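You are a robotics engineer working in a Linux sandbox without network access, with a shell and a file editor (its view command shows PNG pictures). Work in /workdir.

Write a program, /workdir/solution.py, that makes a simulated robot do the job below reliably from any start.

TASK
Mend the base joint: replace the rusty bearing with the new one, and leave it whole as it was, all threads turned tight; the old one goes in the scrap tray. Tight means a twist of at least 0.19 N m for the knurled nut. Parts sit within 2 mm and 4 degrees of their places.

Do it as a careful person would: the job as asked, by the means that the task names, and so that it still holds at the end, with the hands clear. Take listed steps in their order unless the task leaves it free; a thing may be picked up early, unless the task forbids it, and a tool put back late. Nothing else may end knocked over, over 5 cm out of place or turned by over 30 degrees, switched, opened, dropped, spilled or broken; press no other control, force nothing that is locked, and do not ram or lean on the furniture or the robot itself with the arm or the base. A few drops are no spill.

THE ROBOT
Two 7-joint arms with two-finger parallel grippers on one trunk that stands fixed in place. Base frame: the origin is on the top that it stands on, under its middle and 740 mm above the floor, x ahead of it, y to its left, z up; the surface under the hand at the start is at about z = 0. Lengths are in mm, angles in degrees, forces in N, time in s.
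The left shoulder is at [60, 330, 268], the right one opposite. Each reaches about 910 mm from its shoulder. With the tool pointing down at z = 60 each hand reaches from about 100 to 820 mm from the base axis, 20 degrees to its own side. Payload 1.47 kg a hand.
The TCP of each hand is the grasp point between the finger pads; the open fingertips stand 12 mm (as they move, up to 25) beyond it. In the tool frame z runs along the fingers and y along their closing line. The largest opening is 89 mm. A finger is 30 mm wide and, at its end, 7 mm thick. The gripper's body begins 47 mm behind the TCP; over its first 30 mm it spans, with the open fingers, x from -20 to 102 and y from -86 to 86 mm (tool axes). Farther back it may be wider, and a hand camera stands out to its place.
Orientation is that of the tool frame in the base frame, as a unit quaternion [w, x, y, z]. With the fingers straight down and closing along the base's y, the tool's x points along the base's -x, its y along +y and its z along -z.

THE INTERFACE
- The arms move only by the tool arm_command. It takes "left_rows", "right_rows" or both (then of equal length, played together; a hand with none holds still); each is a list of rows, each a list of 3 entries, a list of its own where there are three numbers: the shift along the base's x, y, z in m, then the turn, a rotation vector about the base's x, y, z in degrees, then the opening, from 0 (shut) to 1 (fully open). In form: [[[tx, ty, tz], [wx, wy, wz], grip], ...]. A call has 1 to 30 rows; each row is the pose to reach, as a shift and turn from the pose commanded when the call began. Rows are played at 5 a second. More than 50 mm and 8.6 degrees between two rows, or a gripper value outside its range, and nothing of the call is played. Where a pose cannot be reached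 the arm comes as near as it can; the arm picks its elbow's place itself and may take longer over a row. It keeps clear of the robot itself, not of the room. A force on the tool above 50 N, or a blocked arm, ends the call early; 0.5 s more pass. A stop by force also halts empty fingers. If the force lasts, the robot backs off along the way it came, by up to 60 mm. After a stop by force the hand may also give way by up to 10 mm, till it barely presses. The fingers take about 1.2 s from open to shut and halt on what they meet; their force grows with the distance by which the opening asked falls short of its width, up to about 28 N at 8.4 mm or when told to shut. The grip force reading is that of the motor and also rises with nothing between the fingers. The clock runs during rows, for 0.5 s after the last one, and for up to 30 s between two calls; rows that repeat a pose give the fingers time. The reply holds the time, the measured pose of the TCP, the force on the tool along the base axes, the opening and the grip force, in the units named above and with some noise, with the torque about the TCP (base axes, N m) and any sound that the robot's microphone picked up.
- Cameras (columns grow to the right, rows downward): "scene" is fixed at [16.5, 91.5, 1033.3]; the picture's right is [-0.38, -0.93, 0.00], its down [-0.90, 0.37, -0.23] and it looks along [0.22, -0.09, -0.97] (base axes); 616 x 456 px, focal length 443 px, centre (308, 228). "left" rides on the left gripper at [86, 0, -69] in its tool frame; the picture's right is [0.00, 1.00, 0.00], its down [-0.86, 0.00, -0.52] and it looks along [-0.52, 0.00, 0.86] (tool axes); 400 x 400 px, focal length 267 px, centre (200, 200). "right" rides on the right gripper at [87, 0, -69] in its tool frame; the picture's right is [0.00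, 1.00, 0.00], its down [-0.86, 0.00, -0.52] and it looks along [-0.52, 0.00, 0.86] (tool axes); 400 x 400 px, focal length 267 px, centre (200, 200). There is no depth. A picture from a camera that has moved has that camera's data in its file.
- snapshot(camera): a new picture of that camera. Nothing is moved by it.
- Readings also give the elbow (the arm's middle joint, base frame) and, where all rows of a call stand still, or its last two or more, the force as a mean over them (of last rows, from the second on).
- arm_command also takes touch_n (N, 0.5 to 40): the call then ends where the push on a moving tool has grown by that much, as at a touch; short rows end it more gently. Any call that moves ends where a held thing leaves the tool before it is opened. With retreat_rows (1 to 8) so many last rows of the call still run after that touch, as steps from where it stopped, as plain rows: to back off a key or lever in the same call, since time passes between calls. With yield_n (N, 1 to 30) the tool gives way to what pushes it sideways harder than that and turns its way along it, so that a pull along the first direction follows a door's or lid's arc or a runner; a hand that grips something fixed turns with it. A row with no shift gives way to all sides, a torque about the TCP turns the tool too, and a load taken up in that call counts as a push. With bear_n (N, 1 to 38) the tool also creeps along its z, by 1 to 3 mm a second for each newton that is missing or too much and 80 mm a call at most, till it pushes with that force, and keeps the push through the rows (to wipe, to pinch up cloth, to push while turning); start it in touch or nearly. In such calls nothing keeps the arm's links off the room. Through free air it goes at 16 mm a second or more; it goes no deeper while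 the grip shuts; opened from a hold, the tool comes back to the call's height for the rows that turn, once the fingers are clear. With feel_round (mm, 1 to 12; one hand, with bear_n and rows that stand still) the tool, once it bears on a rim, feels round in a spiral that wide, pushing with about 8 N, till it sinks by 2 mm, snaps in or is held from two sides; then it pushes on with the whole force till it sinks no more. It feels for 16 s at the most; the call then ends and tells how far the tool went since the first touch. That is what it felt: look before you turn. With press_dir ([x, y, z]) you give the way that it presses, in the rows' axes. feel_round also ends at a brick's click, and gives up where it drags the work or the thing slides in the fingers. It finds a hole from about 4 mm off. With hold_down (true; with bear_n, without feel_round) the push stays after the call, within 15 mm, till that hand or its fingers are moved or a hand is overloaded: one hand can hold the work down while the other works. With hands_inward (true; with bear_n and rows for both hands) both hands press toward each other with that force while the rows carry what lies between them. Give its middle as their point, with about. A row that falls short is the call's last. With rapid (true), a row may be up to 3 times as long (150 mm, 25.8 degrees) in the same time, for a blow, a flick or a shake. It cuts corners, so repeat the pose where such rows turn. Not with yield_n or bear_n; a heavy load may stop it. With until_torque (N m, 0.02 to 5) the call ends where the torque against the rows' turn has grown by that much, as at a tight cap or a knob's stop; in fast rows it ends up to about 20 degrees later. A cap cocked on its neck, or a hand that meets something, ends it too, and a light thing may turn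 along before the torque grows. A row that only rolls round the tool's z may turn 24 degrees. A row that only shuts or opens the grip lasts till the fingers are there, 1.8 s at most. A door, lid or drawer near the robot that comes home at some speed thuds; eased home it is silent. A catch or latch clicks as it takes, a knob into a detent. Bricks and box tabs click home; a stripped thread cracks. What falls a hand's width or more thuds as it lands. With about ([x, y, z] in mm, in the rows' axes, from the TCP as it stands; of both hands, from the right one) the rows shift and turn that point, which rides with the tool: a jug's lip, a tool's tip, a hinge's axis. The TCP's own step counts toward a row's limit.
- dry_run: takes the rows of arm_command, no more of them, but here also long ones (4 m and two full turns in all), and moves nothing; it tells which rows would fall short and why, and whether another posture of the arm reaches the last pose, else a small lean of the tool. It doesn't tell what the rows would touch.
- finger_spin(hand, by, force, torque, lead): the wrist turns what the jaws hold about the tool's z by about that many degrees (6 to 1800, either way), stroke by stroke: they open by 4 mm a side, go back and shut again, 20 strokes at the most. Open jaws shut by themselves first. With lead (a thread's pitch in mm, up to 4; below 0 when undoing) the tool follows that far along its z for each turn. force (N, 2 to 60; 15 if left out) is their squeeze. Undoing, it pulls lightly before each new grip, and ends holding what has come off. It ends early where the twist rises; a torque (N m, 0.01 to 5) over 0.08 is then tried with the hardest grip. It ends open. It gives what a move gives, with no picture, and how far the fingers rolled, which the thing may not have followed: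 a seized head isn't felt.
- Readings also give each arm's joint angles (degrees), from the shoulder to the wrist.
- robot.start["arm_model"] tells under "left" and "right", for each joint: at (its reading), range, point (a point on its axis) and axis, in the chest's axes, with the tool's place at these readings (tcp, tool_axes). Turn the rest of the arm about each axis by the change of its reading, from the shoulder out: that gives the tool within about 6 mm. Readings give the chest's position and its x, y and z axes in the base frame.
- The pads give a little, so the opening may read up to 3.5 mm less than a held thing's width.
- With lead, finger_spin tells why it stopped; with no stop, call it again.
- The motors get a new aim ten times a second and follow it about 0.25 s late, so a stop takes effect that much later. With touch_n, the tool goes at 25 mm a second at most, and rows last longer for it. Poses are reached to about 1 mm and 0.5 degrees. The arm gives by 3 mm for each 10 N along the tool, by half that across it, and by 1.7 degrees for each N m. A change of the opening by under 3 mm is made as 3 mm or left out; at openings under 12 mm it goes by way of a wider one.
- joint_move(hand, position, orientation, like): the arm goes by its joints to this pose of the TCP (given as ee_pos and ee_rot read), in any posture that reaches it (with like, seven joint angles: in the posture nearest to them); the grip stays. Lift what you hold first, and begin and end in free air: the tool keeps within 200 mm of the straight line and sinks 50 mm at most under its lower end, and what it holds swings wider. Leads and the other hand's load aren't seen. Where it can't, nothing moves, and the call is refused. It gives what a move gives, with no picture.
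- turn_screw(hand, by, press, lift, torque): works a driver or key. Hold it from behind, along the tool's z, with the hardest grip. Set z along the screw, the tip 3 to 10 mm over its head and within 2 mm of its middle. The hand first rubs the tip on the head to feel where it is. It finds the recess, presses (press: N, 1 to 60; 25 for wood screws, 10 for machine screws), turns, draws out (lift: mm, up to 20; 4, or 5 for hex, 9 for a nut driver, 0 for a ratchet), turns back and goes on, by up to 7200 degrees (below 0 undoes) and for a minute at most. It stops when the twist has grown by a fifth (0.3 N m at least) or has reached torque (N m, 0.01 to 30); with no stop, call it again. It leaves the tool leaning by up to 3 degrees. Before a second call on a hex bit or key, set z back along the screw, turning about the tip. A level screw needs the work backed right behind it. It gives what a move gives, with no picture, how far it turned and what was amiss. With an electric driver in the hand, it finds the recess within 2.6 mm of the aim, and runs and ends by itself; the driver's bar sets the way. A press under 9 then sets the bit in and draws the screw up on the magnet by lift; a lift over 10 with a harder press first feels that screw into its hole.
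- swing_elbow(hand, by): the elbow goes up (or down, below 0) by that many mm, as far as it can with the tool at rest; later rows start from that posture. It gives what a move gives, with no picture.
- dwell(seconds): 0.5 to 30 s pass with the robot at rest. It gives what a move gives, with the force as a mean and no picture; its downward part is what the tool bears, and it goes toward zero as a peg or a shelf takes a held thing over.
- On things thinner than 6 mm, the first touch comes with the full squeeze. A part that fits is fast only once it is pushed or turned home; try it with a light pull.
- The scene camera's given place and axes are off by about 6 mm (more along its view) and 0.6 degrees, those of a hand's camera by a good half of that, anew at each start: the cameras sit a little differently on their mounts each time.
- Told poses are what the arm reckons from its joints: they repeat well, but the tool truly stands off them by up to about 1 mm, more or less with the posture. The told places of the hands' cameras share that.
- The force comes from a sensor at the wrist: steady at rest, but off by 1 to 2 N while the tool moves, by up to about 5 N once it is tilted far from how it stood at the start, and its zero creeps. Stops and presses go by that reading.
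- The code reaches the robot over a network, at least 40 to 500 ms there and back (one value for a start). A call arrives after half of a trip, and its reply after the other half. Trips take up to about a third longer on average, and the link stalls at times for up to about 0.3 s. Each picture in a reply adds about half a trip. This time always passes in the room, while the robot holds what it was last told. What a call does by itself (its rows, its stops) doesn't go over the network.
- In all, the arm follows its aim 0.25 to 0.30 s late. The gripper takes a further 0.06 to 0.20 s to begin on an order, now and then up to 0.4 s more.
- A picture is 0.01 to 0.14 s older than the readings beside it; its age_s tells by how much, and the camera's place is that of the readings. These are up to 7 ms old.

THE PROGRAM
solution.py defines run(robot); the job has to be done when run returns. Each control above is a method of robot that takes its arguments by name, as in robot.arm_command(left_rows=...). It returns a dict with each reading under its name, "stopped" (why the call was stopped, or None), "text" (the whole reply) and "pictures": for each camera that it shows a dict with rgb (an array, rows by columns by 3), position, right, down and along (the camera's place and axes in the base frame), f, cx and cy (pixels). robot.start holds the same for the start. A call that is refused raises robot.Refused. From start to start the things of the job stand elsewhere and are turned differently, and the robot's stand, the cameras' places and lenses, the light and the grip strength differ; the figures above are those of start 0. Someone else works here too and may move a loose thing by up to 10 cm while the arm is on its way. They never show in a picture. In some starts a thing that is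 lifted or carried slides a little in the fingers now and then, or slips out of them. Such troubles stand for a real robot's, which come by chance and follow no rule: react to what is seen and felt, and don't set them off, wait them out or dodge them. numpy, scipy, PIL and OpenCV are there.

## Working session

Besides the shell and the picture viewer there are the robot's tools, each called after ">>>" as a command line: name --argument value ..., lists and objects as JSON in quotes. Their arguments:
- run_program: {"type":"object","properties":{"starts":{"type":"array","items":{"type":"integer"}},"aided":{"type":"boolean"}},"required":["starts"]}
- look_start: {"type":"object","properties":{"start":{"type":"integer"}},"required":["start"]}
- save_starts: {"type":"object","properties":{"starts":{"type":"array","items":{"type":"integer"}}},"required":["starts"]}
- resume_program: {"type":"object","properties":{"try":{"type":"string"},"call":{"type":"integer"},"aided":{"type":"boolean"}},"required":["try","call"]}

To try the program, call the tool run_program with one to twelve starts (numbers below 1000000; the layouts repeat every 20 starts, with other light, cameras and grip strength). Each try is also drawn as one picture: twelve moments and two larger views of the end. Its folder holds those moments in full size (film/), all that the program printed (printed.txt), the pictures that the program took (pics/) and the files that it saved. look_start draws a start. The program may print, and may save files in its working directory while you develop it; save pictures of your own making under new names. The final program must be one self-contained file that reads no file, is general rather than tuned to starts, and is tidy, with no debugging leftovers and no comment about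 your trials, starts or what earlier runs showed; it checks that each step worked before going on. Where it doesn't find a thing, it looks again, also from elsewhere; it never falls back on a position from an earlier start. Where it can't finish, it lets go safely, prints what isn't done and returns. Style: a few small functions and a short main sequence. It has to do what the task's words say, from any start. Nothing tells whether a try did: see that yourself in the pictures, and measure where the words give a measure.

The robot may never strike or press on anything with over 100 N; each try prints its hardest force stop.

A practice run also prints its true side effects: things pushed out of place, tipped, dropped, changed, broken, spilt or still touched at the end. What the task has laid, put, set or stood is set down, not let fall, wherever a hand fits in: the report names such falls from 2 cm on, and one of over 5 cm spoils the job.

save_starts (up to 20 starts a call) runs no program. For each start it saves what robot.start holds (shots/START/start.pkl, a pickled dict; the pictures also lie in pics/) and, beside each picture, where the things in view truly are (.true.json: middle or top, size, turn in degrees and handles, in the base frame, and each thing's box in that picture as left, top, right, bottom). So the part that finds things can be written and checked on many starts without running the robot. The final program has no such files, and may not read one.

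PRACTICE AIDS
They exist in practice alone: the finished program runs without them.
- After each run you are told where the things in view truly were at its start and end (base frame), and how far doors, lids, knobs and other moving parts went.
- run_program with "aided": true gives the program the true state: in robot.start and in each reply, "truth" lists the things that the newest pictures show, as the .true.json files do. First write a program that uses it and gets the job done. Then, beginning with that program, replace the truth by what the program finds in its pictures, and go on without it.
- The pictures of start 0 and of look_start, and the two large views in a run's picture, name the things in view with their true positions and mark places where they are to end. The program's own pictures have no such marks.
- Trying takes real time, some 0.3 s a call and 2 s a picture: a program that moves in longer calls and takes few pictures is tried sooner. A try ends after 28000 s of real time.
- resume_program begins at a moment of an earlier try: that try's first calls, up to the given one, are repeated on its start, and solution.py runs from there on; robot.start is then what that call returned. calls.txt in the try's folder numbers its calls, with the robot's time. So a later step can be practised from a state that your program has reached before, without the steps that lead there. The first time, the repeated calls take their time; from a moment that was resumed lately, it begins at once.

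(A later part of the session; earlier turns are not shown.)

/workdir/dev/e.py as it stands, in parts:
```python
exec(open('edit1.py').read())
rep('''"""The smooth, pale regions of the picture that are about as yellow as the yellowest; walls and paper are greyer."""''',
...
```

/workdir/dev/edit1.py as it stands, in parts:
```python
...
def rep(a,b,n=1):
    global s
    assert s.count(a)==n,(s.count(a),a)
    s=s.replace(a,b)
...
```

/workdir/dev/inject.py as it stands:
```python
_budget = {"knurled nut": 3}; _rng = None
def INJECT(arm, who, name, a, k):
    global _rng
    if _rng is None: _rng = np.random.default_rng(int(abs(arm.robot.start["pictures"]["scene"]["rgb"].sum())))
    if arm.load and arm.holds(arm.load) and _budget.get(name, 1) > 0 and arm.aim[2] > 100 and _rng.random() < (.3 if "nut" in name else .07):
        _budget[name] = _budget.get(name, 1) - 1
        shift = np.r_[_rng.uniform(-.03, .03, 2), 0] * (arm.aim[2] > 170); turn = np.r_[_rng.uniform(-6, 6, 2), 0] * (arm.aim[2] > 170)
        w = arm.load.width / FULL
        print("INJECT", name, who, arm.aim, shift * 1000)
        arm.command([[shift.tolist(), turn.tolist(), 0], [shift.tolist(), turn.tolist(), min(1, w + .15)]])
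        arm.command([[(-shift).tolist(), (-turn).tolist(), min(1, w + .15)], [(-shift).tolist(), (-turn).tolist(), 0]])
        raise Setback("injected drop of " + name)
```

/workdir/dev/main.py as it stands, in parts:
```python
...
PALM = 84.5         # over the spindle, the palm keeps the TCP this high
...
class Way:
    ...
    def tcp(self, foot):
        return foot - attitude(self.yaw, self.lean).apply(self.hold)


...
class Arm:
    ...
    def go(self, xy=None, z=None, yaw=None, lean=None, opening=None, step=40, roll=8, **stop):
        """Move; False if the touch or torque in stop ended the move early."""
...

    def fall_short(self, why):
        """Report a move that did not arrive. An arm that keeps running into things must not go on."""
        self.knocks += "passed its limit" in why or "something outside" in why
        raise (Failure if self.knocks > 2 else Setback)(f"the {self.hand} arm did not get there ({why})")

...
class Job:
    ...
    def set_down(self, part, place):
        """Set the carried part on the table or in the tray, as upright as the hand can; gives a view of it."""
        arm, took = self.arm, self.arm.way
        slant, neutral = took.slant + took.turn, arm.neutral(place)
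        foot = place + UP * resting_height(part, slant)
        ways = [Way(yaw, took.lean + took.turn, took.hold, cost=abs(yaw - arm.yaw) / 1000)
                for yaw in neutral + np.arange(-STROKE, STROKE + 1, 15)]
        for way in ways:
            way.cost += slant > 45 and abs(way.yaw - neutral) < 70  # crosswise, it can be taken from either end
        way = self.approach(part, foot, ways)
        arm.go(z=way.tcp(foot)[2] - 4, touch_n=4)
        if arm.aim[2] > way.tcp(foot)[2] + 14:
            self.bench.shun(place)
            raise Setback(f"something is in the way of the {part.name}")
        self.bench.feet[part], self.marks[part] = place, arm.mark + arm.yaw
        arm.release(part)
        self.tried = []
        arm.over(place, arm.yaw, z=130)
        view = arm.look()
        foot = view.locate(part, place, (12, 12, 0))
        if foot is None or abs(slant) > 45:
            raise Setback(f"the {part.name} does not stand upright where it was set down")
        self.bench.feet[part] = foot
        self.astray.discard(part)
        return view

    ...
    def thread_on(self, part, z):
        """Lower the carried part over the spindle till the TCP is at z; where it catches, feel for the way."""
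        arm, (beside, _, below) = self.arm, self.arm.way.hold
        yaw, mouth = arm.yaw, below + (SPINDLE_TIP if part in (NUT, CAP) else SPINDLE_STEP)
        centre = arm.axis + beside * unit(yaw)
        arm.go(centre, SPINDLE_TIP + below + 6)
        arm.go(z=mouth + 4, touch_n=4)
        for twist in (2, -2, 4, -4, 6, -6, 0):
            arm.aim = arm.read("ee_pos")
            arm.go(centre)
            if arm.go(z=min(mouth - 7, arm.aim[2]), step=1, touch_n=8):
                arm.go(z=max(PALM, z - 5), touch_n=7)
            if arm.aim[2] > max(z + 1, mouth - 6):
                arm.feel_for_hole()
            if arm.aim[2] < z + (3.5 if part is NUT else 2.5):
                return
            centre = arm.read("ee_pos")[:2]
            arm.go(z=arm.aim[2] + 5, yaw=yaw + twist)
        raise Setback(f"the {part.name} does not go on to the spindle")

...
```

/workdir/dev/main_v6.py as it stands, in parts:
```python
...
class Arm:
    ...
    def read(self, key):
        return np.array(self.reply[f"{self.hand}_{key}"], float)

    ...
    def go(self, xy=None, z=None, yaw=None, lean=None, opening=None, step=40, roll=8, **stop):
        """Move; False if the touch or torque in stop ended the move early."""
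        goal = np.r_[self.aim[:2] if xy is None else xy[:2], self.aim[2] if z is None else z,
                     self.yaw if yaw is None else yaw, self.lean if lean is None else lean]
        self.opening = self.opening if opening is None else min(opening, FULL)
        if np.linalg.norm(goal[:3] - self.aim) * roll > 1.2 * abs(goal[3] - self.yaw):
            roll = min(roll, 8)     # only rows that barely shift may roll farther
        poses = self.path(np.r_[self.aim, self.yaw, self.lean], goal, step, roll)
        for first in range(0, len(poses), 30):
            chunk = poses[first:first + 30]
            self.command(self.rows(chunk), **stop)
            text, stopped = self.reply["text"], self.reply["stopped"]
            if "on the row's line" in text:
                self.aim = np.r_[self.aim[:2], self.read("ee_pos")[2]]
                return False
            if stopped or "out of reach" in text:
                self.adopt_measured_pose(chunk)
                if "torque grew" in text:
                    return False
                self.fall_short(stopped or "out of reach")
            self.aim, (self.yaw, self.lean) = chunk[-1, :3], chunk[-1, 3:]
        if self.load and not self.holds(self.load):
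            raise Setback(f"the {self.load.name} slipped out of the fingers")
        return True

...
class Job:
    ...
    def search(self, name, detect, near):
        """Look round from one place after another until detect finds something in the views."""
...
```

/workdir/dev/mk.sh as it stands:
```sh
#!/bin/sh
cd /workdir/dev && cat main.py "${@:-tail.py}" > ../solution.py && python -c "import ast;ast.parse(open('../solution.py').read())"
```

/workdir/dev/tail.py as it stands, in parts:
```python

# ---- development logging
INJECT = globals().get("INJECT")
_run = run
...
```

>>> resume_program --try "035_start104" --call 193

```text
start 104: the program ran to its end; ended at 368 s after 3 calls; force stops 1, the hardest at 50 N; side effects: joint spacer is still touched; picture: runs/036_start104/film.png
truly, at the start (base frame, mm): new bearing middle [164.0, 242.0, 7.0], turned 0.0 degrees; toothed pulley middle [210.0, 80.0, 88.0], turned -90.0 degrees; turntable plate middle [210.0, 80.0, 103.0], turned -90.0 degrees; knurled nut middle [210.0, 80.0, 117.0], turned -90.0 degrees; dust cap middle [210.0, 80.0, 132.0], turned -90.0 degrees; rusty bearing middle [210.0, 80.0, 59.0], turned -90.0 degrees; joint scrap top [274.0, -209.0, 4.0], turned -66.0 degrees; base joint leaflet middle [489.0, 26.0, 133.0], turned -95.0 degrees; scrap tray middle [274.0, -209.0, 11.0], turned -66.0 degrees
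truly, at the end (base frame, mm): new bearing middle [164.0, 242.0, 7.0], turned 0.0 degrees; brass spacer middle [299.0, 230.0, 5.0], turned -54.0 degrees; toothed pulley middle [254.0, 504.0, 12.0], turned -94.0 degrees; turntable plate middle [314.0, 395.0, 8.0], turned -91.0 degrees; knurled nut middle [319.0, 305.0, 6.0], turned 130.0 degrees; dust cap middle [210.0, -84.0, 8.0], turned -85.0 degrees; rusty bearing middle [210.0, 80.0, 59.0], turned -90.0 degrees; joint scrap top [274.0, -209.0, 4.0], turned -66.0 degrees; base joint leaflet middle [489.0, 26.0, 133.0], turned -95.0 degrees; grease carton middle [515.0, 570.0, 40.0], turned -94.0 degrees; scrap tray middle [274.0, -209.0, 11.0], turned -66.0 degrees
time: 366.5
left_ee_pos: [300.5, 230.2, 25.8]
left_ee_rot: [-0.002, 0.947, 0.322, 0.0]
left_ft_force: [0.0, -0.2, 0.0]
left_torque: [0.04, 0.01, -0.02]
left_opening: 28.8
left_grip_force: 27.9
left_joint angles: [5.8, -12.5, 20.4, 170.9, 11.6, 21.3, 52.3]
left_elbow: [42.8, 313.0, 565.0]
right_ee_pos: [276.1, -408.7, 599.8]
right_ee_rot: [0.002, 0.984, -0.176, -0.002]
right_ft_force: [-0.1, 0.3, -0.1]
right_torque: [-0.03, 0.0, 0.0]
right_opening: 88.8
right_grip_force: 0.1
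right_joint angles: [-19.3, -19.8, -0.3, 68.2, -0.3, 131.8, 0.5]
right_elbow: [13.0, -314.0, 562.0]
left joints allow a turn about the tool's z of: [280.0, -140.0]
chest position: [-0.1, -0.1, 267.9]
chest axes: [[1.0, 0.0, 0.0], [0.0, 1.0, 0.0], [0.0, 0.0, 1.0]]
stops so far: 1, the hardest at 50 N
stopped in row 5 (left hand): the force on the tool passed its limit at 50 N (the readings are from after the stop); the commanded pose is now the measured one
stopped in row 1 (left hand): the force on the tool changed by as much as was asked; the commanded pose now lies on the row's line, as far along as the tool got [300.3, 230.1, 25.6] [0.2, -0.2, 0.0] [0.03, 0.01, -0.02] [5.8, -12.5, 20.5, 171.0, 11.7, 21.2, 52.3] [42.8, 313.0, 565.0] 28.8
time: 367.6
left_ee_pos: [300.3, 230.1, 25.6]
left_ee_rot: [-0.001, 0.947, 0.322, 0.001]
left_ft_force: [0.2, -0.2, 0.0]
left_torque: [0.03, 0.01, -0.02]
left_opening: 28.8
left_grip_force: 27.8
left_joint angles: [5.8, -12.5, 20.5, 171.0, 11.7, 21.2, 52.3]
left_elbow: [42.8, 313.0, 565.0]
right_ee_pos: [276.1, -408.7, 599.8]
right_ee_rot: [0.002, 0.984, -0.176, -0.002]
right_ft_force: [-0.1, 0.3, -0.1]
right_torque: [-0.04, -0.02, 0.0]
right_opening: 88.8
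right_grip_force: 0.0
right_joint angles: [-19.3, -19.8, -0.3, 68.2, -0.3, 131.8, 0.5]
right_elbow: [13.0, -314.0, 562.0]
left joints allow a turn about the tool's z of: [280.0, -140.0]
chest position: [-0.1, -0.1, 267.9]
chest axes: [[1.0, 0.0, 0.0], [0.0, 1.0, 0.0], [0.0, 0.0, 1.0]]
stops so far: 1, the hardest at 50 N
stopped in row 1 (left hand): the force on the tool changed by as much as was asked; the commanded pose now lies on the row's line, as far along as the tool got
```

```bash
cd /workdir; cat > solution.py <<'EOF'
import numpy as np
def show(tag, r):
    print(tag, (r["stopped"] or "")[:70], r["left_ee_pos"], r["left_ft_force"], r["left_torque"], r["left_joint angles"], r["left_opening"], r["time"])
def down(robot, r, z, step, **k):
    d = z - r["left_ee_pos"][2]; n = int(np.ceil(abs(d) / step))
    return robot.arm_command(left_rows=[[[0, 0, d * (i + 1) / n / 1000], [0, 0, 0], 0] for i in range(n)], **k)
def run(robot):
    r = robot.start; show("start", r)
    for step in (1, 2, 40, 1, 2, 40, 40):
        r = down(robot, r, 38, 40, touch_n=4); show("near", r)
        r = down(robot, r, 21, step, touch_n=4); show(f"step {step}", r)
        r = down(robot, r, 60, 40); show("up", r)
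EOF
```

```text
(no output)
```

>>> resume_program --try "035_start104" --call 192

```text
start 104: the program ran to its end; ended at 399 s after 21 calls; force stops 1, the hardest at 50 N; side effects: joint spacer is still touched; picture: runs/037_start104/film.png
truly, at the start (base frame, mm): new bearing middle [164.0, 242.0, 7.0], turned 0.0 degrees; toothed pulley middle [210.0, 80.0, 88.0], turned -90.0 degrees; turntable plate middle [210.0, 80.0, 103.0], turned -90.0 degrees; knurled nut middle [210.0, 80.0, 117.0], turned -90.0 degrees; dust cap middle [210.0, 80.0, 132.0], turned -90.0 degrees; rusty bearing middle [210.0, 80.0, 59.0], turned -90.0 degrees; joint scrap top [274.0, -209.0, 4.0], turned -66.0 degrees; base joint leaflet middle [489.0, 26.0, 133.0], turned -95.0 degrees; scrap tray middle [274.0, -209.0, 11.0], turned -66.0 degrees
truly, at the end (base frame, mm): new bearing middle [164.0, 242.0, 7.0], turned 0.0 degrees; toothed pulley middle [254.0, 504.0, 12.0], turned -94.0 degrees; turntable plate middle [314.0, 395.0, 8.0], turned -91.0 degrees; knurled nut middle [319.0, 305.0, 6.0], turned 130.0 degrees; dust cap middle [210.0, -84.0, 8.0], turned -85.0 degrees; rusty bearing middle [210.0, 80.0, 59.0], turned -90.0 degrees; joint scrap top [274.0, -209.0, 4.0], turned -66.0 degrees; base joint leaflet middle [489.0, 26.0, 133.0], turned -95.0 degrees; grease carton middle [515.0, 570.0, 40.0], turned -94.0 degrees; scrap tray middle [274.0, -209.0, 11.0], turned -66.0 degrees
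 170.8, 12.6, 25.1, 51.6] 28.8 372.0
step 2 stopped in row 9 (left hand): the force on the tool changed by as much [300.7, 230.3, 25.8] [-0.2, 0.2, 0.6] [-0.04, 0.01, -0.01] [5.6, -12.4, 20.6, 170.9, 11.7, 21.2, 52.3] 28.8 374.5
up  [299.5, 230.4, 59.8] [0.0, 0.2, -0.5] [-0.01, 0.0, -0.02] [7.4, -22.7, 19.0, 170.4, 13.5, 32.0, 51.0] 28.8 375.4
near  [300.1, 230.3, 37.7] [0.0, 0.2, 0.1] [-0.02, 0.0, -0.01] [6.4, -16.2, 20.1, 170.8, 12.7, 25.1, 51.6] 28.8 377.1
step 40 stopped in row 1 (left hand): the force on the tool changed by as much [300.2, 230.1, 25.8] [-0.4, -0.2, 0.6] [0.02, -0.01, -0.02] [5.6, -12.5, 20.7, 171.0, 11.8, 21.3, 52.3] 28.8 378.7
up  [300.4, 230.1, 59.6] [-0.2, 0.0, -0.2] [0.01, -0.02, -0.02] [7.1, -22.4, 19.2, 170.2, 13.4, 31.8, 50.9] 28.8 379.6
near  [300.3, 230.2, 37.9] [-0.1, -0.3, -0.2] [0.05, -0.01, -0.02] [6.2, -16.2, 20.2, 170.8, 12.8, 25.2, 51.5] 28.8 381.2
step 1 stopped in row 15 (left hand): the force on the tool changed by as muc [300.2, 230.3, 25.7] [-0.6, 0.3, 0.2] [-0.02, -0.11, -0.02] [5.4, -12.5, 20.9, 171.0, 11.9, 21.2, 52.2] 28.8 384.9
up  [300.2, 230.2, 60.2] [-0.2, 0.0, -0.1] [0.0, -0.03, -0.03] [7.1, -22.7, 19.2, 170.2, 13.6, 32.1, 50.8] 28.8 385.8
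near  [300.3, 230.2, 38.0] [-0.2, 0.1, -0.1] [-0.01, -0.01, -0.02] [6.1, -16.3, 20.3, 170.8, 12.9, 25.2, 51.4] 28.8 387.5
step 2 stopped in row 9 (left hand): the force on the tool changed by as much [300.3, 230.0, 25.4] [-0.6, 0.1, 1.3] [0.0, 0.0, -0.02] [5.3, -12.5, 21.0, 171.0, 12.0, 21.3, 52.1] 28.8 389.9
up  [300.3, 230.3, 60.6] [0.1, 0.0, -0.2] [0.01, 0.02, -0.02] [7.0, -22.7, 19.3, 170.2, 13.6, 32.2, 50.8] 28.8 390.9
near  [299.8, 230.3, 37.4] [-0.1, 0.0, 0.0] [0.01, 0.0, -0.01] [6.0, -16.2, 20.5, 170.9, 13.0, 25.0, 51.4] 28.8 392.5
step 40 stopped in row 1 (left hand): the force on the tool passed its limit a [300.1, 230.4, 25.8] [-0.1, 0.0, 0.1] [0.01, 0.01, -0.02] [5.3, -12.6, 21.1, 171.0, 12.2, 21.3, 51.9] 28.8 394.1
up  [299.2, 230.0, 60.1] [0.1, 0.4, -0.5] [-0.05, 0.02, -0.02] [7.0, -22.7, 19.6, 170.3, 13.8, 32.1, 50.8] 28.8 395.0
near  [299.3, 229.9, 38.0] [-0.3, -0.1, -0.1] [0.02, -0.04, -0.01] [6.1, -16.5, 20.6, 170.9, 13.2, 25.2, 51.4] 28.8 396.6
step 40 stopped in row 1 (left hand): the force on the tool changed by as much [300.4, 230.0, 25.7] [-1.0, 0.2, 1.6] [0.0, -0.03, -0.02] [5.1, -12.5, 21.3, 170.9, 12.1, 21.3, 52.1] 28.8 398.3
up  [299.8, 230.6, 59.8] [-0.6, -0.5, -0.7] [0.07, -0.07, -0.02] [6.8, -22.6, 19.6, 170.3, 13.8, 32.0, 50.7] 28.8 399.3
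```

```bash
cd /workdir; python - <<'EOF'
L=[l.split() for l in open('runs/035_start102/calls.txt')]
t0=0
for l in L:
    t=float(l[1])
    if t-t0>8.5: print(l[0], l[3], round(t-t0,1), 'at', t)
    t0=t
print(len(L))
EOF
grep -l "stops so far\|passed its limit" runs/*/out.txt 2>/dev/null | wc -l; grep -h "passed its limit" runs/0[23]*/out.txt | cut -c1-170 | head -40
```

```text
67 arm_command 15.1 at 117.3
254 arm_command 12.9 at 494.4
485 dry_run 8.8 at 896.5
510 dry_run 9.3 at 938.5
700
11
   go 925 r look_round/examine/search  -> the right arm did not get there (stopped in row 4 (right hand): the force on the tool passed its limit at 50 N (the readings are
Trying again: the right arm did not get there (stopped in row 4 (right hand): the force on the tool passed its limit at 50 N (the readings are from after the stop); the c
Trying again: the right arm did not get there (stopped (right hand): the force on the tool passed its limit at 60 N (the readings are from after the stop); the commanded 
Trying again: the right arm did not get there (stopped (right hand): the force on the tool passed its limit at 56 N (the readings are from after the stop); the commanded 
Trying again: the right arm did not get there (stopped (right hand): the force on the tool passed its limit at 53 N (the readings are from after the stop); the commanded 
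Trying again: the right arm did not get there (stopped (right hand): the force on the tool passed its limit at 56 N (the readings are from after the stop); the commanded 
Trying again: the right arm did not get there (stopped (right hand): the force on the tool passed its limit at 54 N (the readings are from after the stop); the commanded 
Trying again: the right arm did not get there (stopped (right hand): the force on the tool passed its limit at 53 N (the readings are from after the stop); the commanded 
   go 1463 l over/look_round/inspect  -> the left arm did not get there (stopped in row 9 (left hand): the force on the tool passed its limit at 50 N (the readings are fr
Trying again: the left arm did not get there (stopped in row 9 (left hand): the force on the tool passed its limit at 50 N (the readings are from after the stop); the com
   go 1698 l over/look_round/inspect  -> the left arm did not get there (stopped in row 5 (left hand): the force on the tool passed its limit at 78 N (the readings are fr
Trying again: the left arm did not get there (stopped in row 5 (left hand): the force on the tool passed its limit at 78 N (the readings are from after the stop); the com
Trying again: the left arm did not get there (stopped (left hand): the force on the tool passed its limit at 50 N (the readings are from after the stop); the commanded po
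Trying again: the right arm did not get there (stopped (right hand): the force on the tool passed its limit at 50 N (the readings are from after the stop); the commanded 
Trying again: the right arm did not get there (stopped (right hand): the force on the tool passed its limit at 50 N (the readings are from after the stop); the commanded 
Trying again: the right arm did not get there (stopped (right hand): the force on the tool passed its limit at 56 N (the readings are from after the stop); the commanded 
Trying again: the right arm did not get there (stopped (right hand): the force on the tool passed its limit at 51 N (the readings are from after the stop); the commanded 
Trying again: the right arm did not get there (stopped (right hand): the force on the tool passed its limit at 50 N (the readings are from after the stop); the commanded 
Trying again: the right arm did not get there (stopped (right hand): the force on the tool passed its limit at 51 N (the readings are from after the stop); the commanded 
Trying again: the right arm did not get there (stopped (right hand): the force on the tool passed its limit at 50 N (the readings are from after the stop); the commanded 
   go 946 r over/look_round/inspect  -> the right arm did not get there (stopped in row 4 (right hand): the force on the tool passed its limit at 50 N (the readings are f
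Trying again: the right arm did not get there (stopped in row 4 (right hand): the force on the tool passed its limit at 50 N (the readings are from after the stop); the c
   go 1025 r over/look_round/search  -> the right arm did not get there (stopped in row 3 (right hand): the force on the tool passed its limit at 50 N (the readings are f
Trying again: the right arm did not get there (stopped in row 3 (right hand): the force on the tool passed its limit at 50 N (the readings are from after the stop); the c
Trying again: the right arm did not get there (stopped (right hand): the force on the tool passed its limit at 50 N (the readings are from after the stop); the commanded 
   go 442 l set_down/park  -> the left arm did not get there (stopped in row 4 (left hand): the force on the tool passed its limit at 50 N (the readings are from after th
Trying again: the left arm did not get there (stopped in row 4 (left hand): the force on the tool passed its limit at 50 N (the readings are from after the stop); the com
FEEL new bearing [ 0. -0.] -> d [-0.6  2.3] z -1.8 F [-2.1 -0.6 -1. ] tw [-1.7 -2.6 -0.1] 7s ['the left tool went since the first touch: [-0.3, 2.4, -51.6]', 'stops so fa
FEEL new bearing [-0.1  1.5] -> d [-0.1 -1.4] z -1.7 F [-0.9 -0.4 -0.8] tw [-1.4 -0.7 -0.5] 5s ['the left tool went since the first touch: [-1.1, -2.8, -50.1]', 'stops so
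FEEL new bearing [-0.  0.] -> d [-1.1  0.1] z -1.3 F [-1.3 -0.3 -1.4] tw [-1.  -3.2 -1.5] 5s ['the left tool went since the first touch: [-1.3, 0.2, -47.7]', 'stops so fa
   go 350 l set_down/park 4 -> the left arm did not get there (stopped in row 5 (left hand): the force on the tool passed its limit at 50 N (the readings are from after t
Trying again: the left arm did not get there (stopped in row 5 (left hand): the force on the tool passed its limit at 50 N (the readings are from after the stop); the com
```

View /workdir/runs/035_start102/film.png

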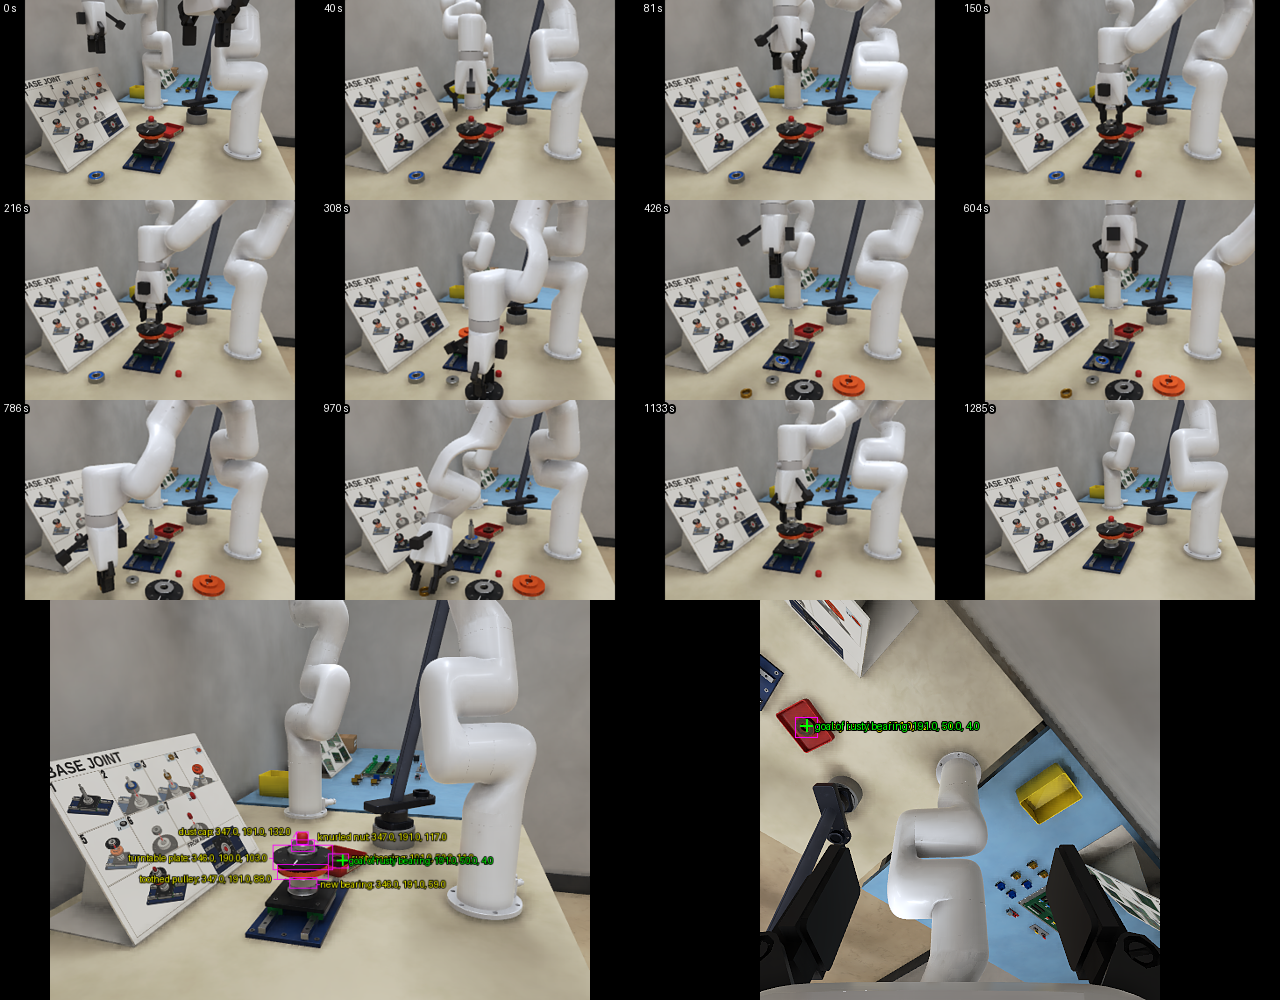

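```bash
cd /workdir; cat > solution.py <<'EOF'
def run(robot):
    s = robot.start
    print([l for l in s["text"].split("\n") if l.startswith(("stop", "time", "the ", "heard"))], s["left_ee_pos"], s["left_opening"], s["right_ee_pos"], s["right_opening"])
EOF
sed -n 225,420p runs/035_start102/calls.txt | awk '{printf "%s:%.1f%s ", $1, $2-p, substr($4,1,1)=="a"?"":substr($4,1,2); p=$2}'
```

```text
225:437.8sn 226:2.7 227:1.3 228:0.4sn 229:1.8 230:0.3sn 231:1.9 232:0.3sn 233:1.9 234:0.3sn 235:7.5 236:1.0 237:0.3sn 238:1.8 239:0.4sn 240:1.9 241:0.3sn 242:1.8 243:0.4sn 244:7.2 245:2.0 246:1.4 247:0.3sn 248:1.8 249:0.4sn 250:1.8 251:0.3sn 252:1.9 253:0.3sn 254:12.9 255:1.5 256:1.0 257:0.4sn 258:1.8 259:0.3sn 260:1.8 261:0.3sn 262:1.9 263:0.3sn 264:2.8 265:1.2 266:0.4sn 267:1.8 268:0.2sn 269:1.9 270:0.3sn 271:1.8 272:0.3sn 273:7.8 274:2.9 275:2.0 276:0.3sn 277:1.9 278:0.3sn 279:1.9 280:0.3sn 281:1.9 282:0.3sn 283:7.9 284:2.5 285:1.3 286:0.4sn 287:1.8 288:0.3sn 289:2.1 290:0.2sn 291:2.8 292:0.3sn 293:6.7dr 294:2.9 295:1.1 296:4.5 297:0.3sn 298:1.3 299:2.9 300:2.3 301:2.9 302:1.0 303:0.4sn 304:1.9 305:0.3sn 306:1.8 307:0.3sn 308:1.9 309:0.3sn 310:2.5 311:1.3 312:0.3sn 313:1.8 314:0.4sn 315:1.8 316:0.3sn 317:1.9 318:0.3sn 319:6.5 320:1.3 321:1.3 322:0.3sn 323:1.8 324:0.3sn 325:1.8 326:0.3sn 327:1.9 328:0.3sn 329:6.9dr 330:4.9 331:1.1 332:4.6 333:0.3sn 334:1.3 335:3.2 336:2.3 337:3.1 338:1.1 339:0.4sn 340:1.8 341:0.3sn 342:1.8 343:0.4sn 344:1.8 345:0.3sn 346:2.7 347:1.2 348:0.3sn 349:1.8 350:0.3sn 351:1.9 352:0.3sn 353:1.9 354:0.3sn 355:5.9 356:1.6 357:1.3 358:0.3sn 359:1.8 360:0.4sn 361:1.8 362:0.3sn 363:1.9 364:0.3sn 365:7.8dr 366:4.9 367:1.7 368:4.4 369:0.3sn 370:1.3 371:3.3 372:2.2 373:1.6 374:0.5dr 375:1.7 376:2.1 377:1.3 378:7.3 379:1.5 380:1.5 381:1.4 382:2.0sw 383:0.3sn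 384:2.7 385:4.1jo 386:0.4dr 387:1.8 388:1.5 389:5.2 390:0.3sn 391:1.3 392:3.0 393:2.3 394:1.6 395:1.8 396:2.7 397:0.4sn 398:1.2 399:1.9 400:1.0 401:2.8 402:6.0 403:1.1 404:1.5 405:1.1 406:1.4 407:1.1 408:0.3sn 409:0.6dr 410:2.5 411:5.0 412:0.4sn 413:1.3 414:3.0 415:1.7 416:1.7 417:1.6 418:2.2 419:1.1 420:1.6 
```

>>> resume_program --try "035_start102" --call 380

```text
start 102: the program ran to its end; ended at 718 s after 0 calls; force stops 0; side effects: none; picture: runs/038_start102/film.png
truly, at the start (base frame, mm): new bearing middle [552.0, 243.0, 7.0], turned -97.0 degrees; toothed pulley middle [347.0, 191.0, 88.0], turned -135.0 degrees; turntable plate middle [347.0, 191.0, 103.0], turned -135.0 degrees; knurled nut middle [347.0, 191.0, 117.0], turned -135.0 degrees; dust cap middle [347.0, 191.0, 132.0], turned -135.0 degrees; rusty bearing middle [347.0, 191.0, 59.0], turned -135.0 degrees; joint scrap top [190.0, 51.0, 4.0], turned -156.0 degrees; base joint leaflet middle [522.0, -38.0, 133.0], turned -139.0 degrees; scrap tray middle [190.0, 51.0, 11.0], turned -156.0 degrees
truly, at the end (base frame, mm): new bearing middle [535.0, 410.0, 7.0], turned -150.0 degrees; brass spacer middle [550.0, 325.0, 5.0], turned -135.0 degrees; toothed pulley middle [300.0, 430.0, 12.0], turned -142.0 degrees; turntable plate middle [415.0, 389.0, 8.0], turned -140.0 degrees; knurled nut middle [470.0, 310.0, 6.0], turned -139.0 degrees; dust cap middle [340.0, 345.0, 8.0], turned -131.0 degrees; rusty bearing middle [191.0, 52.0, 11.0], turned -152.0 degrees; joint scrap top [191.0, 50.0, 4.0], turned -156.0 degrees; grease carton middle [909.0, 322.0, 40.0], turned -139.0 degrees; base joint leaflet middle [522.0, -38.0, 133.0], turned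 -139.0 degrees
['time: 718.1'] [535.2, 410.2, 130.3] 59.5 [290.1, -330.3, 600.0] 88.8
```

>>> resume_program --try "035_start102" --call 402

```text
start 102: the program ran to its end; ended at 765 s after 0 calls; force stops 0; side effects: joint bearing is still touched; picture: runs/039_start102/film.png
truly, at the start (base frame, mm): new bearing middle [552.0, 243.0, 7.0], turned -97.0 degrees; toothed pulley middle [347.0, 191.0, 88.0], turned -135.0 degrees; turntable plate middle [347.0, 191.0, 103.0], turned -135.0 degrees; knurled nut middle [347.0, 191.0, 117.0], turned -135.0 degrees; dust cap middle [347.0, 191.0, 132.0], turned -135.0 degrees; rusty bearing middle [347.0, 191.0, 59.0], turned -135.0 degrees; joint scrap top [190.0, 51.0, 4.0], turned -156.0 degrees; base joint leaflet middle [522.0, -38.0, 133.0], turned -139.0 degrees; scrap tray middle [190.0, 51.0, 11.0], turned -156.0 degrees
truly, at the end (base frame, mm): new bearing middle [346.0, 191.0, 66.0], turned 155.0 degrees; brass spacer middle [550.0, 325.0, 5.0], turned -135.0 degrees; toothed pulley middle [300.0, 430.0, 12.0], turned -142.0 degrees; turntable plate middle [415.0, 389.0, 8.0], turned -140.0 degrees; knurled nut middle [470.0, 310.0, 6.0], turned -139.0 degrees; dust cap middle [340.0, 345.0, 8.0], turned -131.0 degrees; rusty bearing middle [191.0, 52.0, 11.0], turned -152.0 degrees; joint scrap top [191.0, 50.0, 4.0], turned -156.0 degrees; scrap tray middle [191.0, 50.0, 11.0], turned -156.0 degrees; base joint leaflet middle [522.0, -38.0, 133.0], turned -139.0 degrees
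['time: 764.7', 'the left tool went since the first touch: [-1.8, 1.5, -48.1]', 'stopped in row 5 (left hand): it sank and bears again, or is held from two sides; the commanded pose is now the measured one'] [345.6, 191.9, 82.8] 46.7 [290.1, -330.2, 600.1] 88.8
```

```bash
cd /workdir; sed -n 420,700p runs/035_start102/calls.txt | awk '{printf "%s:%.1f%s ", $1, $2-p, substr($4,1,1)=="a"?"":substr($4,1,2); p=$2}' | sed 's/[0-9]*:0\.[2-4]sn/s/g'
```

```text
420:793.0 421:1.5 422:3.6 423:1.1 s 425:2.1 s 427:1.9 s 429:1.8 s 431:1.8 432:1.3 433:1.1 s 435:1.8 s 437:1.9 s 439:2.1 s 441:4.3 442:1.1 s 444:1.9 s 446:1.9 s 448:1.8 s 450:4.4 451:1.6 452:1.3 s 454:1.8 s 456:1.9 s 458:1.8 s 460:8.5dr 461:5.3 462:1.1 463:4.8 s 465:2.5 466:2.7 467:1.0 s 469:1.8 s 471:1.8 s 473:1.8 s 475:2.1 476:1.3 477:1.1 s 479:1.9 s 481:1.8 s 483:1.8 s 485:8.8dr 486:2.6 487:1.1 488:4.8 s 490:2.3 491:2.7 492:1.1 s 494:1.8 s 496:1.8 s 498:1.8 s 500:1.9 501:1.3 502:1.1 s 504:2.0 s 506:1.8 s 508:1.8 s 510:9.3dr 511:2.6 512:1.3 513:4.8 s 515:1.3 516:3.1 517:1.7 518:1.6 519:0.5dr 520:1.7 521:1.6 522:1.6 523:7.6 524:1.5 525:1.4 526:1.5 s 528:0.6dr 529:1.2 530:2.1 531:5.0 s 533:1.4 534:3.0 535:1.7 536:1.7 537:1.7 538:2.4 s 540:1.2 541:1.9 542:1.0 543:3.1 544:2.5 545:1.5 546:1.1 547:1.5 548:1.1 s 550:0.6dr 551:2.4 552:4.7 s 554:1.3 555:3.0 556:2.3 557:1.7 558:1.7 559:3.1 s 561:2.0 562:1.9 563:1.1 564:3.3 565:2.1 566:1.5 567:1.0 568:1.3 569:1.1 s 571:1.2 s 573:4.0 574:2.2 575:1.3 576:1.5 577:1.3 578:1.0 s 580:0.7dr 581:2.0 582:4.9 s 584:1.3 585:3.1 586:2.2 587:1.7 588:1.7 589:2.0 s 591:1.2 592:1.1 593:2.0 594:1.1 595:3.1 596:1.4 597:1.3 598:1.1 599:1.3 600:1.1 s 602:1.2 s 604:0.6dr 605:2.2 606:5.1 s 608:1.3 609:3.1 610:1.6 611:1.7 612:1.7 613:2.1 s 615:1.3 616:1.1 617:1.0 618:2.9 619:3.2 620:1.1 621:1.4 622:1.1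 623:1.0 624:2.3 625:1.7 626:3.6 627:1.9 628:3.1 629:1.7 630:3.3 631:1.8 632:3.1 633:1.7 634:3.6 635:1.5 636:3.1 637:1.7 638:3.3 639:1.4 640:3.1 641:1.7 642:3.3 643:1.5 644:3.1 645:1.6 646:3.3 647:1.4 648:3.1 649:1.7 650:3.3 651:1.9 652:3.1 653:1.7 654:3.2 655:1.6 656:3.0 657:1.8 658:6.7 659:1.1 660:1.4 661:1.1 662:2.8 663:1.7 664:1.1 665:1.1 666:1.0 667:1.5 668:1.3 669:4.1 s 671:0.5dr 672:2.3 673:5.1 s 675:1.3 676:3.1 677:1.6 678:1.6 679:1.7 680:2.2 s 682:1.2 683:1.1 684:1.0 685:3.1 686:1.3 687:1.5 688:1.1 689:1.1 690:1.7 691:1.1 692:1.8 693:1.1 694:1.8 695:1.1 s 697:1.2 s 699:2.0 700:2.5jo 
```

>>> resume_program --try "035_start102" --call 545

```text
start 102: the program ran to its end; ended at 1004 s after 0 calls; force stops 0; side effects: none; picture: runs/040_start102/film.png
truly, at the start (base frame, mm): new bearing middle [552.0, 243.0, 7.0], turned -97.0 degrees; toothed pulley middle [347.0, 191.0, 88.0], turned -135.0 degrees; turntable plate middle [347.0, 191.0, 103.0], turned -135.0 degrees; knurled nut middle [347.0, 191.0, 117.0], turned -135.0 degrees; dust cap middle [347.0, 191.0, 132.0], turned -135.0 degrees; rusty bearing middle [347.0, 191.0, 59.0], turned -135.0 degrees; joint scrap top [190.0, 51.0, 4.0], turned -156.0 degrees; base joint leaflet middle [522.0, -38.0, 133.0], turned -139.0 degrees; scrap tray middle [190.0, 51.0, 11.0], turned -156.0 degrees
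truly, at the end (base frame, mm): new bearing middle [347.0, 191.0, 59.0], turned 156.0 degrees; brass spacer middle [346.0, 190.0, 109.0], turned 171.0 degrees; toothed pulley middle [300.0, 430.0, 12.0], turned -142.0 degrees; turntable plate middle [415.0, 389.0, 8.0], turned -140.0 degrees; knurled nut middle [470.0, 310.0, 6.0], turned -139.0 degrees; dust cap middle [340.0, 345.0, 8.0], turned -131.0 degrees; rusty bearing middle [191.0, 52.0, 11.0], turned -152.0 degrees; joint scrap top [191.0, 50.0, 4.0], turned -156.0 degrees; scrap tray middle [191.0, 50.0, 11.0], turned -156.0 degrees; base joint leaflet middle [522.0, -38.0, 133.0], turned -139.0 degrees
['time: 1004.1'] [346.4, 190.1, 153.8] 41.9 [290.1, -330.2, 600.1] 88.8
```

```bash
cd /workdir; sed -n 536,550p runs/035_start102/calls.txt; sed -n 402p runs/035_start102/calls.txt; ls runs/035_start102/pics | grep png | tail -22 | tr '\n' ' '
```

```text
536 989.9 s arm_command
537 991.6 s arm_command
538 994.0 s arm_command
539 994.3 s snapshot
540 995.5 s arm_command
541 997.4 s arm_command
542 998.4 s arm_command
543 1001.5 s arm_command
544 1004.0 s arm_command
545 1005.5 s arm_command
546 1006.6 s arm_command
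547 1008.1 s arm_command
548 1009.2 s arm_command
549 1009.5 s snapshot
550 1010.1 s dry_run
402 763.8 s arm_command
561_left.png 566_left.png 580_left.png 585_left.png 592_left.png 602_left.png 606_left.png 614_left.png 624_left.png 626_left.png 633_left.png 637_left.png 645_left.png 656_left.png 658_left.png 662_left.png 669_left.png 727_left.png 731_left.png 739_left.png 754_left.png 756_left.png 
```

>>> resume_program --try "035_start102" --call 544

```text
start 102: the program ran to its end; ended at 1002 s after 0 calls; force stops 0; side effects: none; picture: runs/041_start102/film.png
truly, at the start (base frame, mm): new bearing middle [552.0, 243.0, 7.0], turned -97.0 degrees; toothed pulley middle [347.0, 191.0, 88.0], turned -135.0 degrees; turntable plate middle [347.0, 191.0, 103.0], turned -135.0 degrees; knurled nut middle [347.0, 191.0, 117.0], turned -135.0 degrees; dust cap middle [347.0, 191.0, 132.0], turned -135.0 degrees; rusty bearing middle [347.0, 191.0, 59.0], turned -135.0 degrees; joint scrap top [190.0, 51.0, 4.0], turned -156.0 degrees; base joint leaflet middle [522.0, -38.0, 133.0], turned -139.0 degrees; scrap tray middle [190.0, 51.0, 11.0], turned -156.0 degrees
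truly, at the end (base frame, mm): new bearing middle [347.0, 191.0, 59.0], turned 156.0 degrees; brass spacer middle [346.0, 190.0, 109.0], turned 171.0 degrees; toothed pulley middle [300.0, 430.0, 12.0], turned -142.0 degrees; turntable plate middle [415.0, 389.0, 8.0], turned -140.0 degrees; knurled nut middle [470.0, 310.0, 6.0], turned -139.0 degrees; dust cap middle [340.0, 345.0, 8.0], turned -131.0 degrees; rusty bearing middle [191.0, 52.0, 11.0], turned -152.0 degrees; joint scrap top [191.0, 50.0, 4.0], turned -156.0 degrees; scrap tray middle [191.0, 50.0, 11.0], turned -156.0 degrees; base joint leaflet middle [522.0, -38.0, 133.0], turned -139.0 degrees
['time: 1002.2', "stopped in row 1 (left hand): the force on the tool changed by as much as was asked; the commanded pose now lies on the row's line, as far along as the tool got"] [347.5, 189.5, 153.8] 0.0 [290.1, -330.2, 600.1] 88.8
```

```bash
cd /workdir; cp dev/main_v6.py solution.py; python - <<'EOF'
import glob,re,numpy as np
for f in sorted(glob.glob('runs/0[123]*/out.txt')):
    src=open(f.replace('out.txt','solution.py')).read() if glob.glob(f.replace('out.txt','solution.py')) else ''
    inj='def INJECT' in src or 'INJECT =' in src.split('# ---- development')[0]
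    L=open(f).read().split('\n')
    part=None
    for i,l in enumerate(L):
        if l.startswith('move '): part=l[7:25]
        if l.startswith('   go') and ('left the tool' in l or 'slipped out' in l):
            pos=re.search(r'pos \[([^]]*)\]',l); who=l.split()[3]
            nxt=next((m for m in L[i:i+400] if (m.startswith('   pose') or 'look#' in m) and 'tilt' in m),'')
            tr=re.search(r'\[([-\d., ]+)\] yaw \S+ tilt (\S+)',nxt)
            p=np.array(pos.group(1).split(),float)
            d=tr and np.linalg.norm(np.array(eval(tr.group(1)))[:2]-p[:2]).round()
            print(f[5:-8], 'INJ' if inj else '', part, who, p, '->', tr and tr.group(1), 'tilt', tr and tr.group(2), 'd', d)
EOF
```

```text
018_start1  knurled nut', arra over/fit [364.8 138.8 185.4] -> 581.0, 250.0, 6.0 tilt 180 d 243.0
018_start14  turntable plate',  over/approach/set_down [ 385.4 -153.2  185.1] -> 418.0, -112.0, 17.0 tilt 12 d 53.0
018_start14  rusty bearing', ar over/approach/set_down [ 264.6 -140.3  185.7] -> 249.0, -150.0, 24.0 tilt 90 d 18.0
018_start2  brass spacer', arr set_down/park [550.7 329.6  35. ] -> 557.0, 329.0, 5.0 tilt 0 d 6.0
018_start2  brass spacer', arr lift/pick_up [549.4 330.8  74.8] -> 548.0, 324.0, 5.0 tilt 0 d 7.0
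023_start0  brass spacer', arr lift/pick_up/_run_code [174.7 -76.5  46.2] -> 174.0, -79.0, 5.0 tilt 0 d 3.0
023_start14  turntable plate',  lift/take_off/_run_code [360.5  28.7 182.7] -> 360.0, 27.0, 112.0 tilt 20 d 2.0
023_start7  turntable plate',  over/fit/_run_code [ 400.4 -309.    65.2] -> 401.0, -309.0, 8.0 tilt 0 d 1.0
025_start1  rusty bearing', ar lift/take_off [346.3 120.6 128.2] -> 346.0, 120.0, 59.0 tilt 0 d 1.0
025_start1  brass spacer', arr lift/pick_up [169.9  89.4  45.8] -> 174.0, 91.0, 5.0 tilt 0 d 4.0
025_start8  knurled nut', arra over/approach/set_down [465.  244.7 184.8] -> 586.0, 129.0, 18.0 tilt 82 d 167.0
025_start8  knurled nut', arra over/approach/set_down [457.2 242.2 185.1] -> 577.0, 268.0, 6.0 tilt 180 d 123.0
025_start8  knurled nut', arra over/approach/set_down [465.8 244.4 185.4] -> 507.0, 259.0, 6.0 tilt 180 d 44.0
025_start8  rusty bearing', ar over/scrap [202.7 -65.5 185. ] -> 245.0, -209.0, 7.0 tilt 180 d 150.0
026_start12 INJ brass spacer', arr lift/take_off [359.6 130.2 137.6] -> 360.0, 130.0, 71.0 tilt 0 d 0.0
026_start13 INJ dust cap', array([ over/approach/set_down [325.6 365.5 184.6] -> 298.0, 360.0, 8.0 tilt 0 d 28.0
026_start13 INJ knurled nut', arra swing/untangle/untangle [346.1 191.  227.8] -> 347.0, 191.0, 126.0 tilt 0 d 1.0
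026_start13 INJ knurled nut', arra over/approach/set_down [464.6 315.7 300.4] -> 347.0, 191.0, 126.0 tilt 0 d 171.0
026_start13 INJ knurled nut', arra over/approach/set_down [346.  191.7 185.2] -> 347.0, 191.0, 126.0 tilt 0 d 1.0
026_start15 INJ knurled nut', arra over/approach/set_down [383.1 155.4 184.9] -> 382.0, 155.0, 126.0 tilt 0 d 1.0
026_start19 INJ knurled nut', arra over/approach/set_down [381.6 156.1 185.2] -> 382.0, 155.0, 126.0 tilt 0 d 1.0
026_start2 INJ knurled nut', arra over/approach/set_down [346.3 190.7 184.8] -> 347.0, 191.0, 126.0 tilt 0 d 1.0
026_start2 INJ knurled nut', arra over/approach/set_down [345.5 190.7 184.7] -> 347.0, 191.0, 126.0 tilt 0 d 2.0
026_start2 INJ turntable plate',  lift/take_off [346.1 191.  168.9] -> 347.0, 192.0, 103.0 tilt 0 d 1.0
026_start2 INJ toothed pulley', a over/fit [543.7 334.6 185. ] -> 549.0, 340.0, 12.0 tilt 0 d 8.0
026_start2 INJ knurled nut', arra over/approach/set_down [346.7 191.  184.9] -> 347.0, 191.0, 126.0 tilt 0 d 0.0
026_start8 INJ knurled nut', arra over/approach/set_down [345.6 121.2 184.7] -> 347.0, 120.0, 126.0 tilt 0 d 2.0
027_start33  turntable plate',  lift/take_off [346.3 191.5 184.4] -> 349.0, 190.0, 111.0 tilt 20 d 3.0
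027_start35  knurled nut', arra over/fit [520.5 260.6 182.5] -> 523.0, 273.0, 18.0 tilt 90 d 13.0
027_start35  knurled nut', arra lift/pick_up [527.  289.1  49.5] -> 496.0, 254.0, 18.0 tilt 90 d 47.0
028_start17  rusty bearing', ar over/scrap [241.7  48.2 185. ] -> 373.0, 35.0, 24.0 tilt 59 d 132.0
028_start17  new bearing', arra over/fit [379.3 384.3 184.5] -> 378.0, 391.0, 7.0 tilt 0 d 7.0
029_start33  toothed pulley', a lift/take_off [346.9 190.5 146.8] -> 347.0, 191.0, 88.0 tilt 0 d 1.0
029_start33  brass spacer', arr set_down/park [310.1 415.4  46. ] -> 307.0, 411.0, 5.0 tilt 0 d 5.0
029_start33  toothed pulley', a over/fit [409.6 376.1 185.6] -> 413.0, 380.0, 12.0 tilt 0 d 5.0
029_start36  knurled nut', arra lift/take_off [259.4  29.4 176.4] -> 260.0, 30.0, 126.0 tilt 0 d 1.0
029_start36  toothed pulley', a lift/pick_up [479.3 378.4  57.3] -> 478.0, 377.0, 12.0 tilt 0 d 2.0
030_start1  turntable plate',  lift/take_off [347.  120.5 160.9] -> 346.0, 120.0, 103.0 tilt 0 d 1.0
030_start1  dust cap', array([ over/fit [345.7 135.5 185.4] -> -251.0, 159.0, -730.0 tilt 90 d 597.0
030_start4  brass spacer', arr lift/pick_up [304.  230.3  46. ] -> 304.0, 229.0, 5.0 tilt 0 d 1.0
031_start42  turntable plate',  over/fit [408.7 389.6 167.7] -> 411.0, 390.0, 8.0 tilt 0 d 2.0
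031_start43  rusty bearing', ar lift/take_off [360.5  30.1 145.5] -> 360.0, 30.0, 59.0 tilt 0 d 1.0
031_start43  new bearing', arra over/fit [364.5 213.5 167.4] -> 367.0, 209.0, 7.0 tilt 0 d 5.0
031_start43  toothed pulley', a over/fit [376.7 121.3 184.8] -> 369.0, 212.0, 12.0 tilt 0 d 91.0
031_start48  toothed pulley', a lift/take_off [346.9 120.  154.4] -> 346.0, 120.0, 88.0 tilt 0 d 1.0
031_start51  turntable plate',  over/fit [444.7 218.5 158.8] -> 448.0, 218.0, 8.0 tilt 0 d 3.0
032_start43  toothed pulley', a lift/take_off [359.8  30.6 135.5] -> 360.0, 31.0, 88.0 tilt 0 d 0.0
032_start52  knurled nut', arra set_down/park [435.8 294.7  38.9] -> 434.0, 276.0, 6.0 tilt 0 d 19.0
034_start60  toothed pulley', a set_down/park [179.7  80.  182.9] -> 170.0, 81.0, 12.0 tilt 0 d 10.0
034_start60  new bearing', arra over/approach/set_down [169.2 212.  167.8] -> 175.0, 212.0, 7.0 tilt 0 d 6.0
```

```bash
cd /workdir/dev; cat edit1.py | head -20; python - <<'EOF'
exec(open('edit1.py').read())
rep('''    def fall_short(self, why):''', '''    def land(self, z, touch_n):
        """Sink till the load touches or the TCP is at z, creeping over the last stretch."""
        if self.go(z=min(z + 10, self.aim[2]), touch_n=touch_n):
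            self.go(z=z, step=1.5, touch_n=touch_n)

    def fall_short(self, why):''')
rep('''arm.go(z=way.tcp(foot)[2] - 4, touch_n=4)''', '''arm.land(way.tcp(foot)[2] - 4, 4)''')
rep('''arm.go(z=max(PALM, z - 5), touch_n=7)''', '''arm.land(max(PALM, z - 5), 7)''')
open('main.py','w').write(s)
EOF
diff main_v6.py main.py; ./mk.sh
```

```text
s=open('main.py').read()
def rep(a,b,n=1):
    global s
    assert s.count(a)==n,(s.count(a),a)
    s=s.replace(a,b)
def block(start,end,new):
    global s
    i=s.index(start); j=s.index(end,i)
    s=s[:i]+new+s[j:]
634a635,639
>     def land(self, z, touch_n):
>         """Sink till the load touches or the TCP is at z, creeping over the last stretch."""
>         if self.go(z=min(z + 10, self.aim[2]), touch_n=touch_n):
>             self.go(z=z, step=1.5, touch_n=touch_n)
> 
955c960
<         arm.go(z=way.tcp(foot)[2] - 4, touch_n=4)
---
>         arm.land(way.tcp(foot)[2] - 4, 4)
1002c1007
<                 arm.go(z=max(PALM, z - 5), touch_n=7)
---
>                 arm.land(max(PALM, z - 5), 7)
```

>>> run_program --starts '[9,104,58]' --aided true

```text
start 9: the simulator could not run this start; take another

start 104: the program ran to its end; ended at 785 s after 432 calls; force stops 0; side effects: none; picture: runs/042_start104/film.png
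truly, at the start (base frame, mm): new bearing middle [164.0, 242.0, 7.0], turned 0.0 degrees; toothed pulley middle [210.0, 80.0, 88.0], turned -90.0 degrees; turntable plate middle [210.0, 80.0, 103.0], turned -90.0 degrees; knurled nut middle [210.0, 80.0, 117.0], turned -90.0 degrees; dust cap middle [210.0, 80.0, 132.0], turned -90.0 degrees; rusty bearing middle [210.0, 80.0, 59.0], turned -90.0 degrees; joint scrap top [274.0, -209.0, 4.0], turned -66.0 degrees; base joint leaflet middle [489.0, 26.0, 133.0], turned -95.0 degrees; scrap tray middle [274.0, -209.0, 11.0], turned -66.0 degrees
truly, at the end (base frame, mm): new bearing middle [210.0, 80.0, 59.0], turned -65.0 degrees; toothed pulley middle [210.0, 80.0, 88.0], turned -90.0 degrees; turntable plate middle [210.0, 80.0, 103.0], turned -90.0 degrees; knurled nut middle [210.0, 80.0, 117.0], turned -160.0 degrees; dust cap middle [210.0, 80.0, 132.0], turned -15.0 degrees; rusty bearing middle [272.0, -207.0, 11.0], turned -35.0 degrees; joint scrap top [274.0, -209.0, 4.0], turned -66.0 degrees
The joint is mended.

start 58: the program ran to its end; ended at 820 s after 479 calls; force stops 0; side effects: none; picture: runs/042_start58/film.png
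truly, at the start (base frame, mm): new bearing middle [212.0, 261.0, 7.0], turned 23.0 degrees; turntable plate middle [210.0, 80.0, 103.0], turned -90.0 degrees; knurled nut middle [210.0, 80.0, 117.0], turned -90.0 degrees; dust cap middle [210.0, 80.0, 132.0], turned -90.0 degrees; joint scrap top [270.0, -214.0, 4.0], turned -81.0 degrees; base joint leaflet middle [456.0, 144.0, 133.0], turned -80.0 degrees; scrap tray middle [270.0, -214.0, 11.0], turned -81.0 degrees
truly, at the end (base frame, mm): toothed pulley middle [210.0, 80.0, 88.0], turned -89.0 degrees; turntable plate middle [210.0, 80.0, 103.0], turned -89.0 degrees; knurled nut middle [210.0, 80.0, 117.0], turned 113.0 degrees; dust cap middle [210.0, 80.0, 132.0], turned -15.0 degrees; rusty bearing middle [268.0, -215.0, 11.0], turned -61.0 degrees; joint scrap top [270.0, -214.0, 4.0], turned -81.0 degrees
Trying again: the brass spacer does not stand upright where it was set down.
The joint is mended.
```

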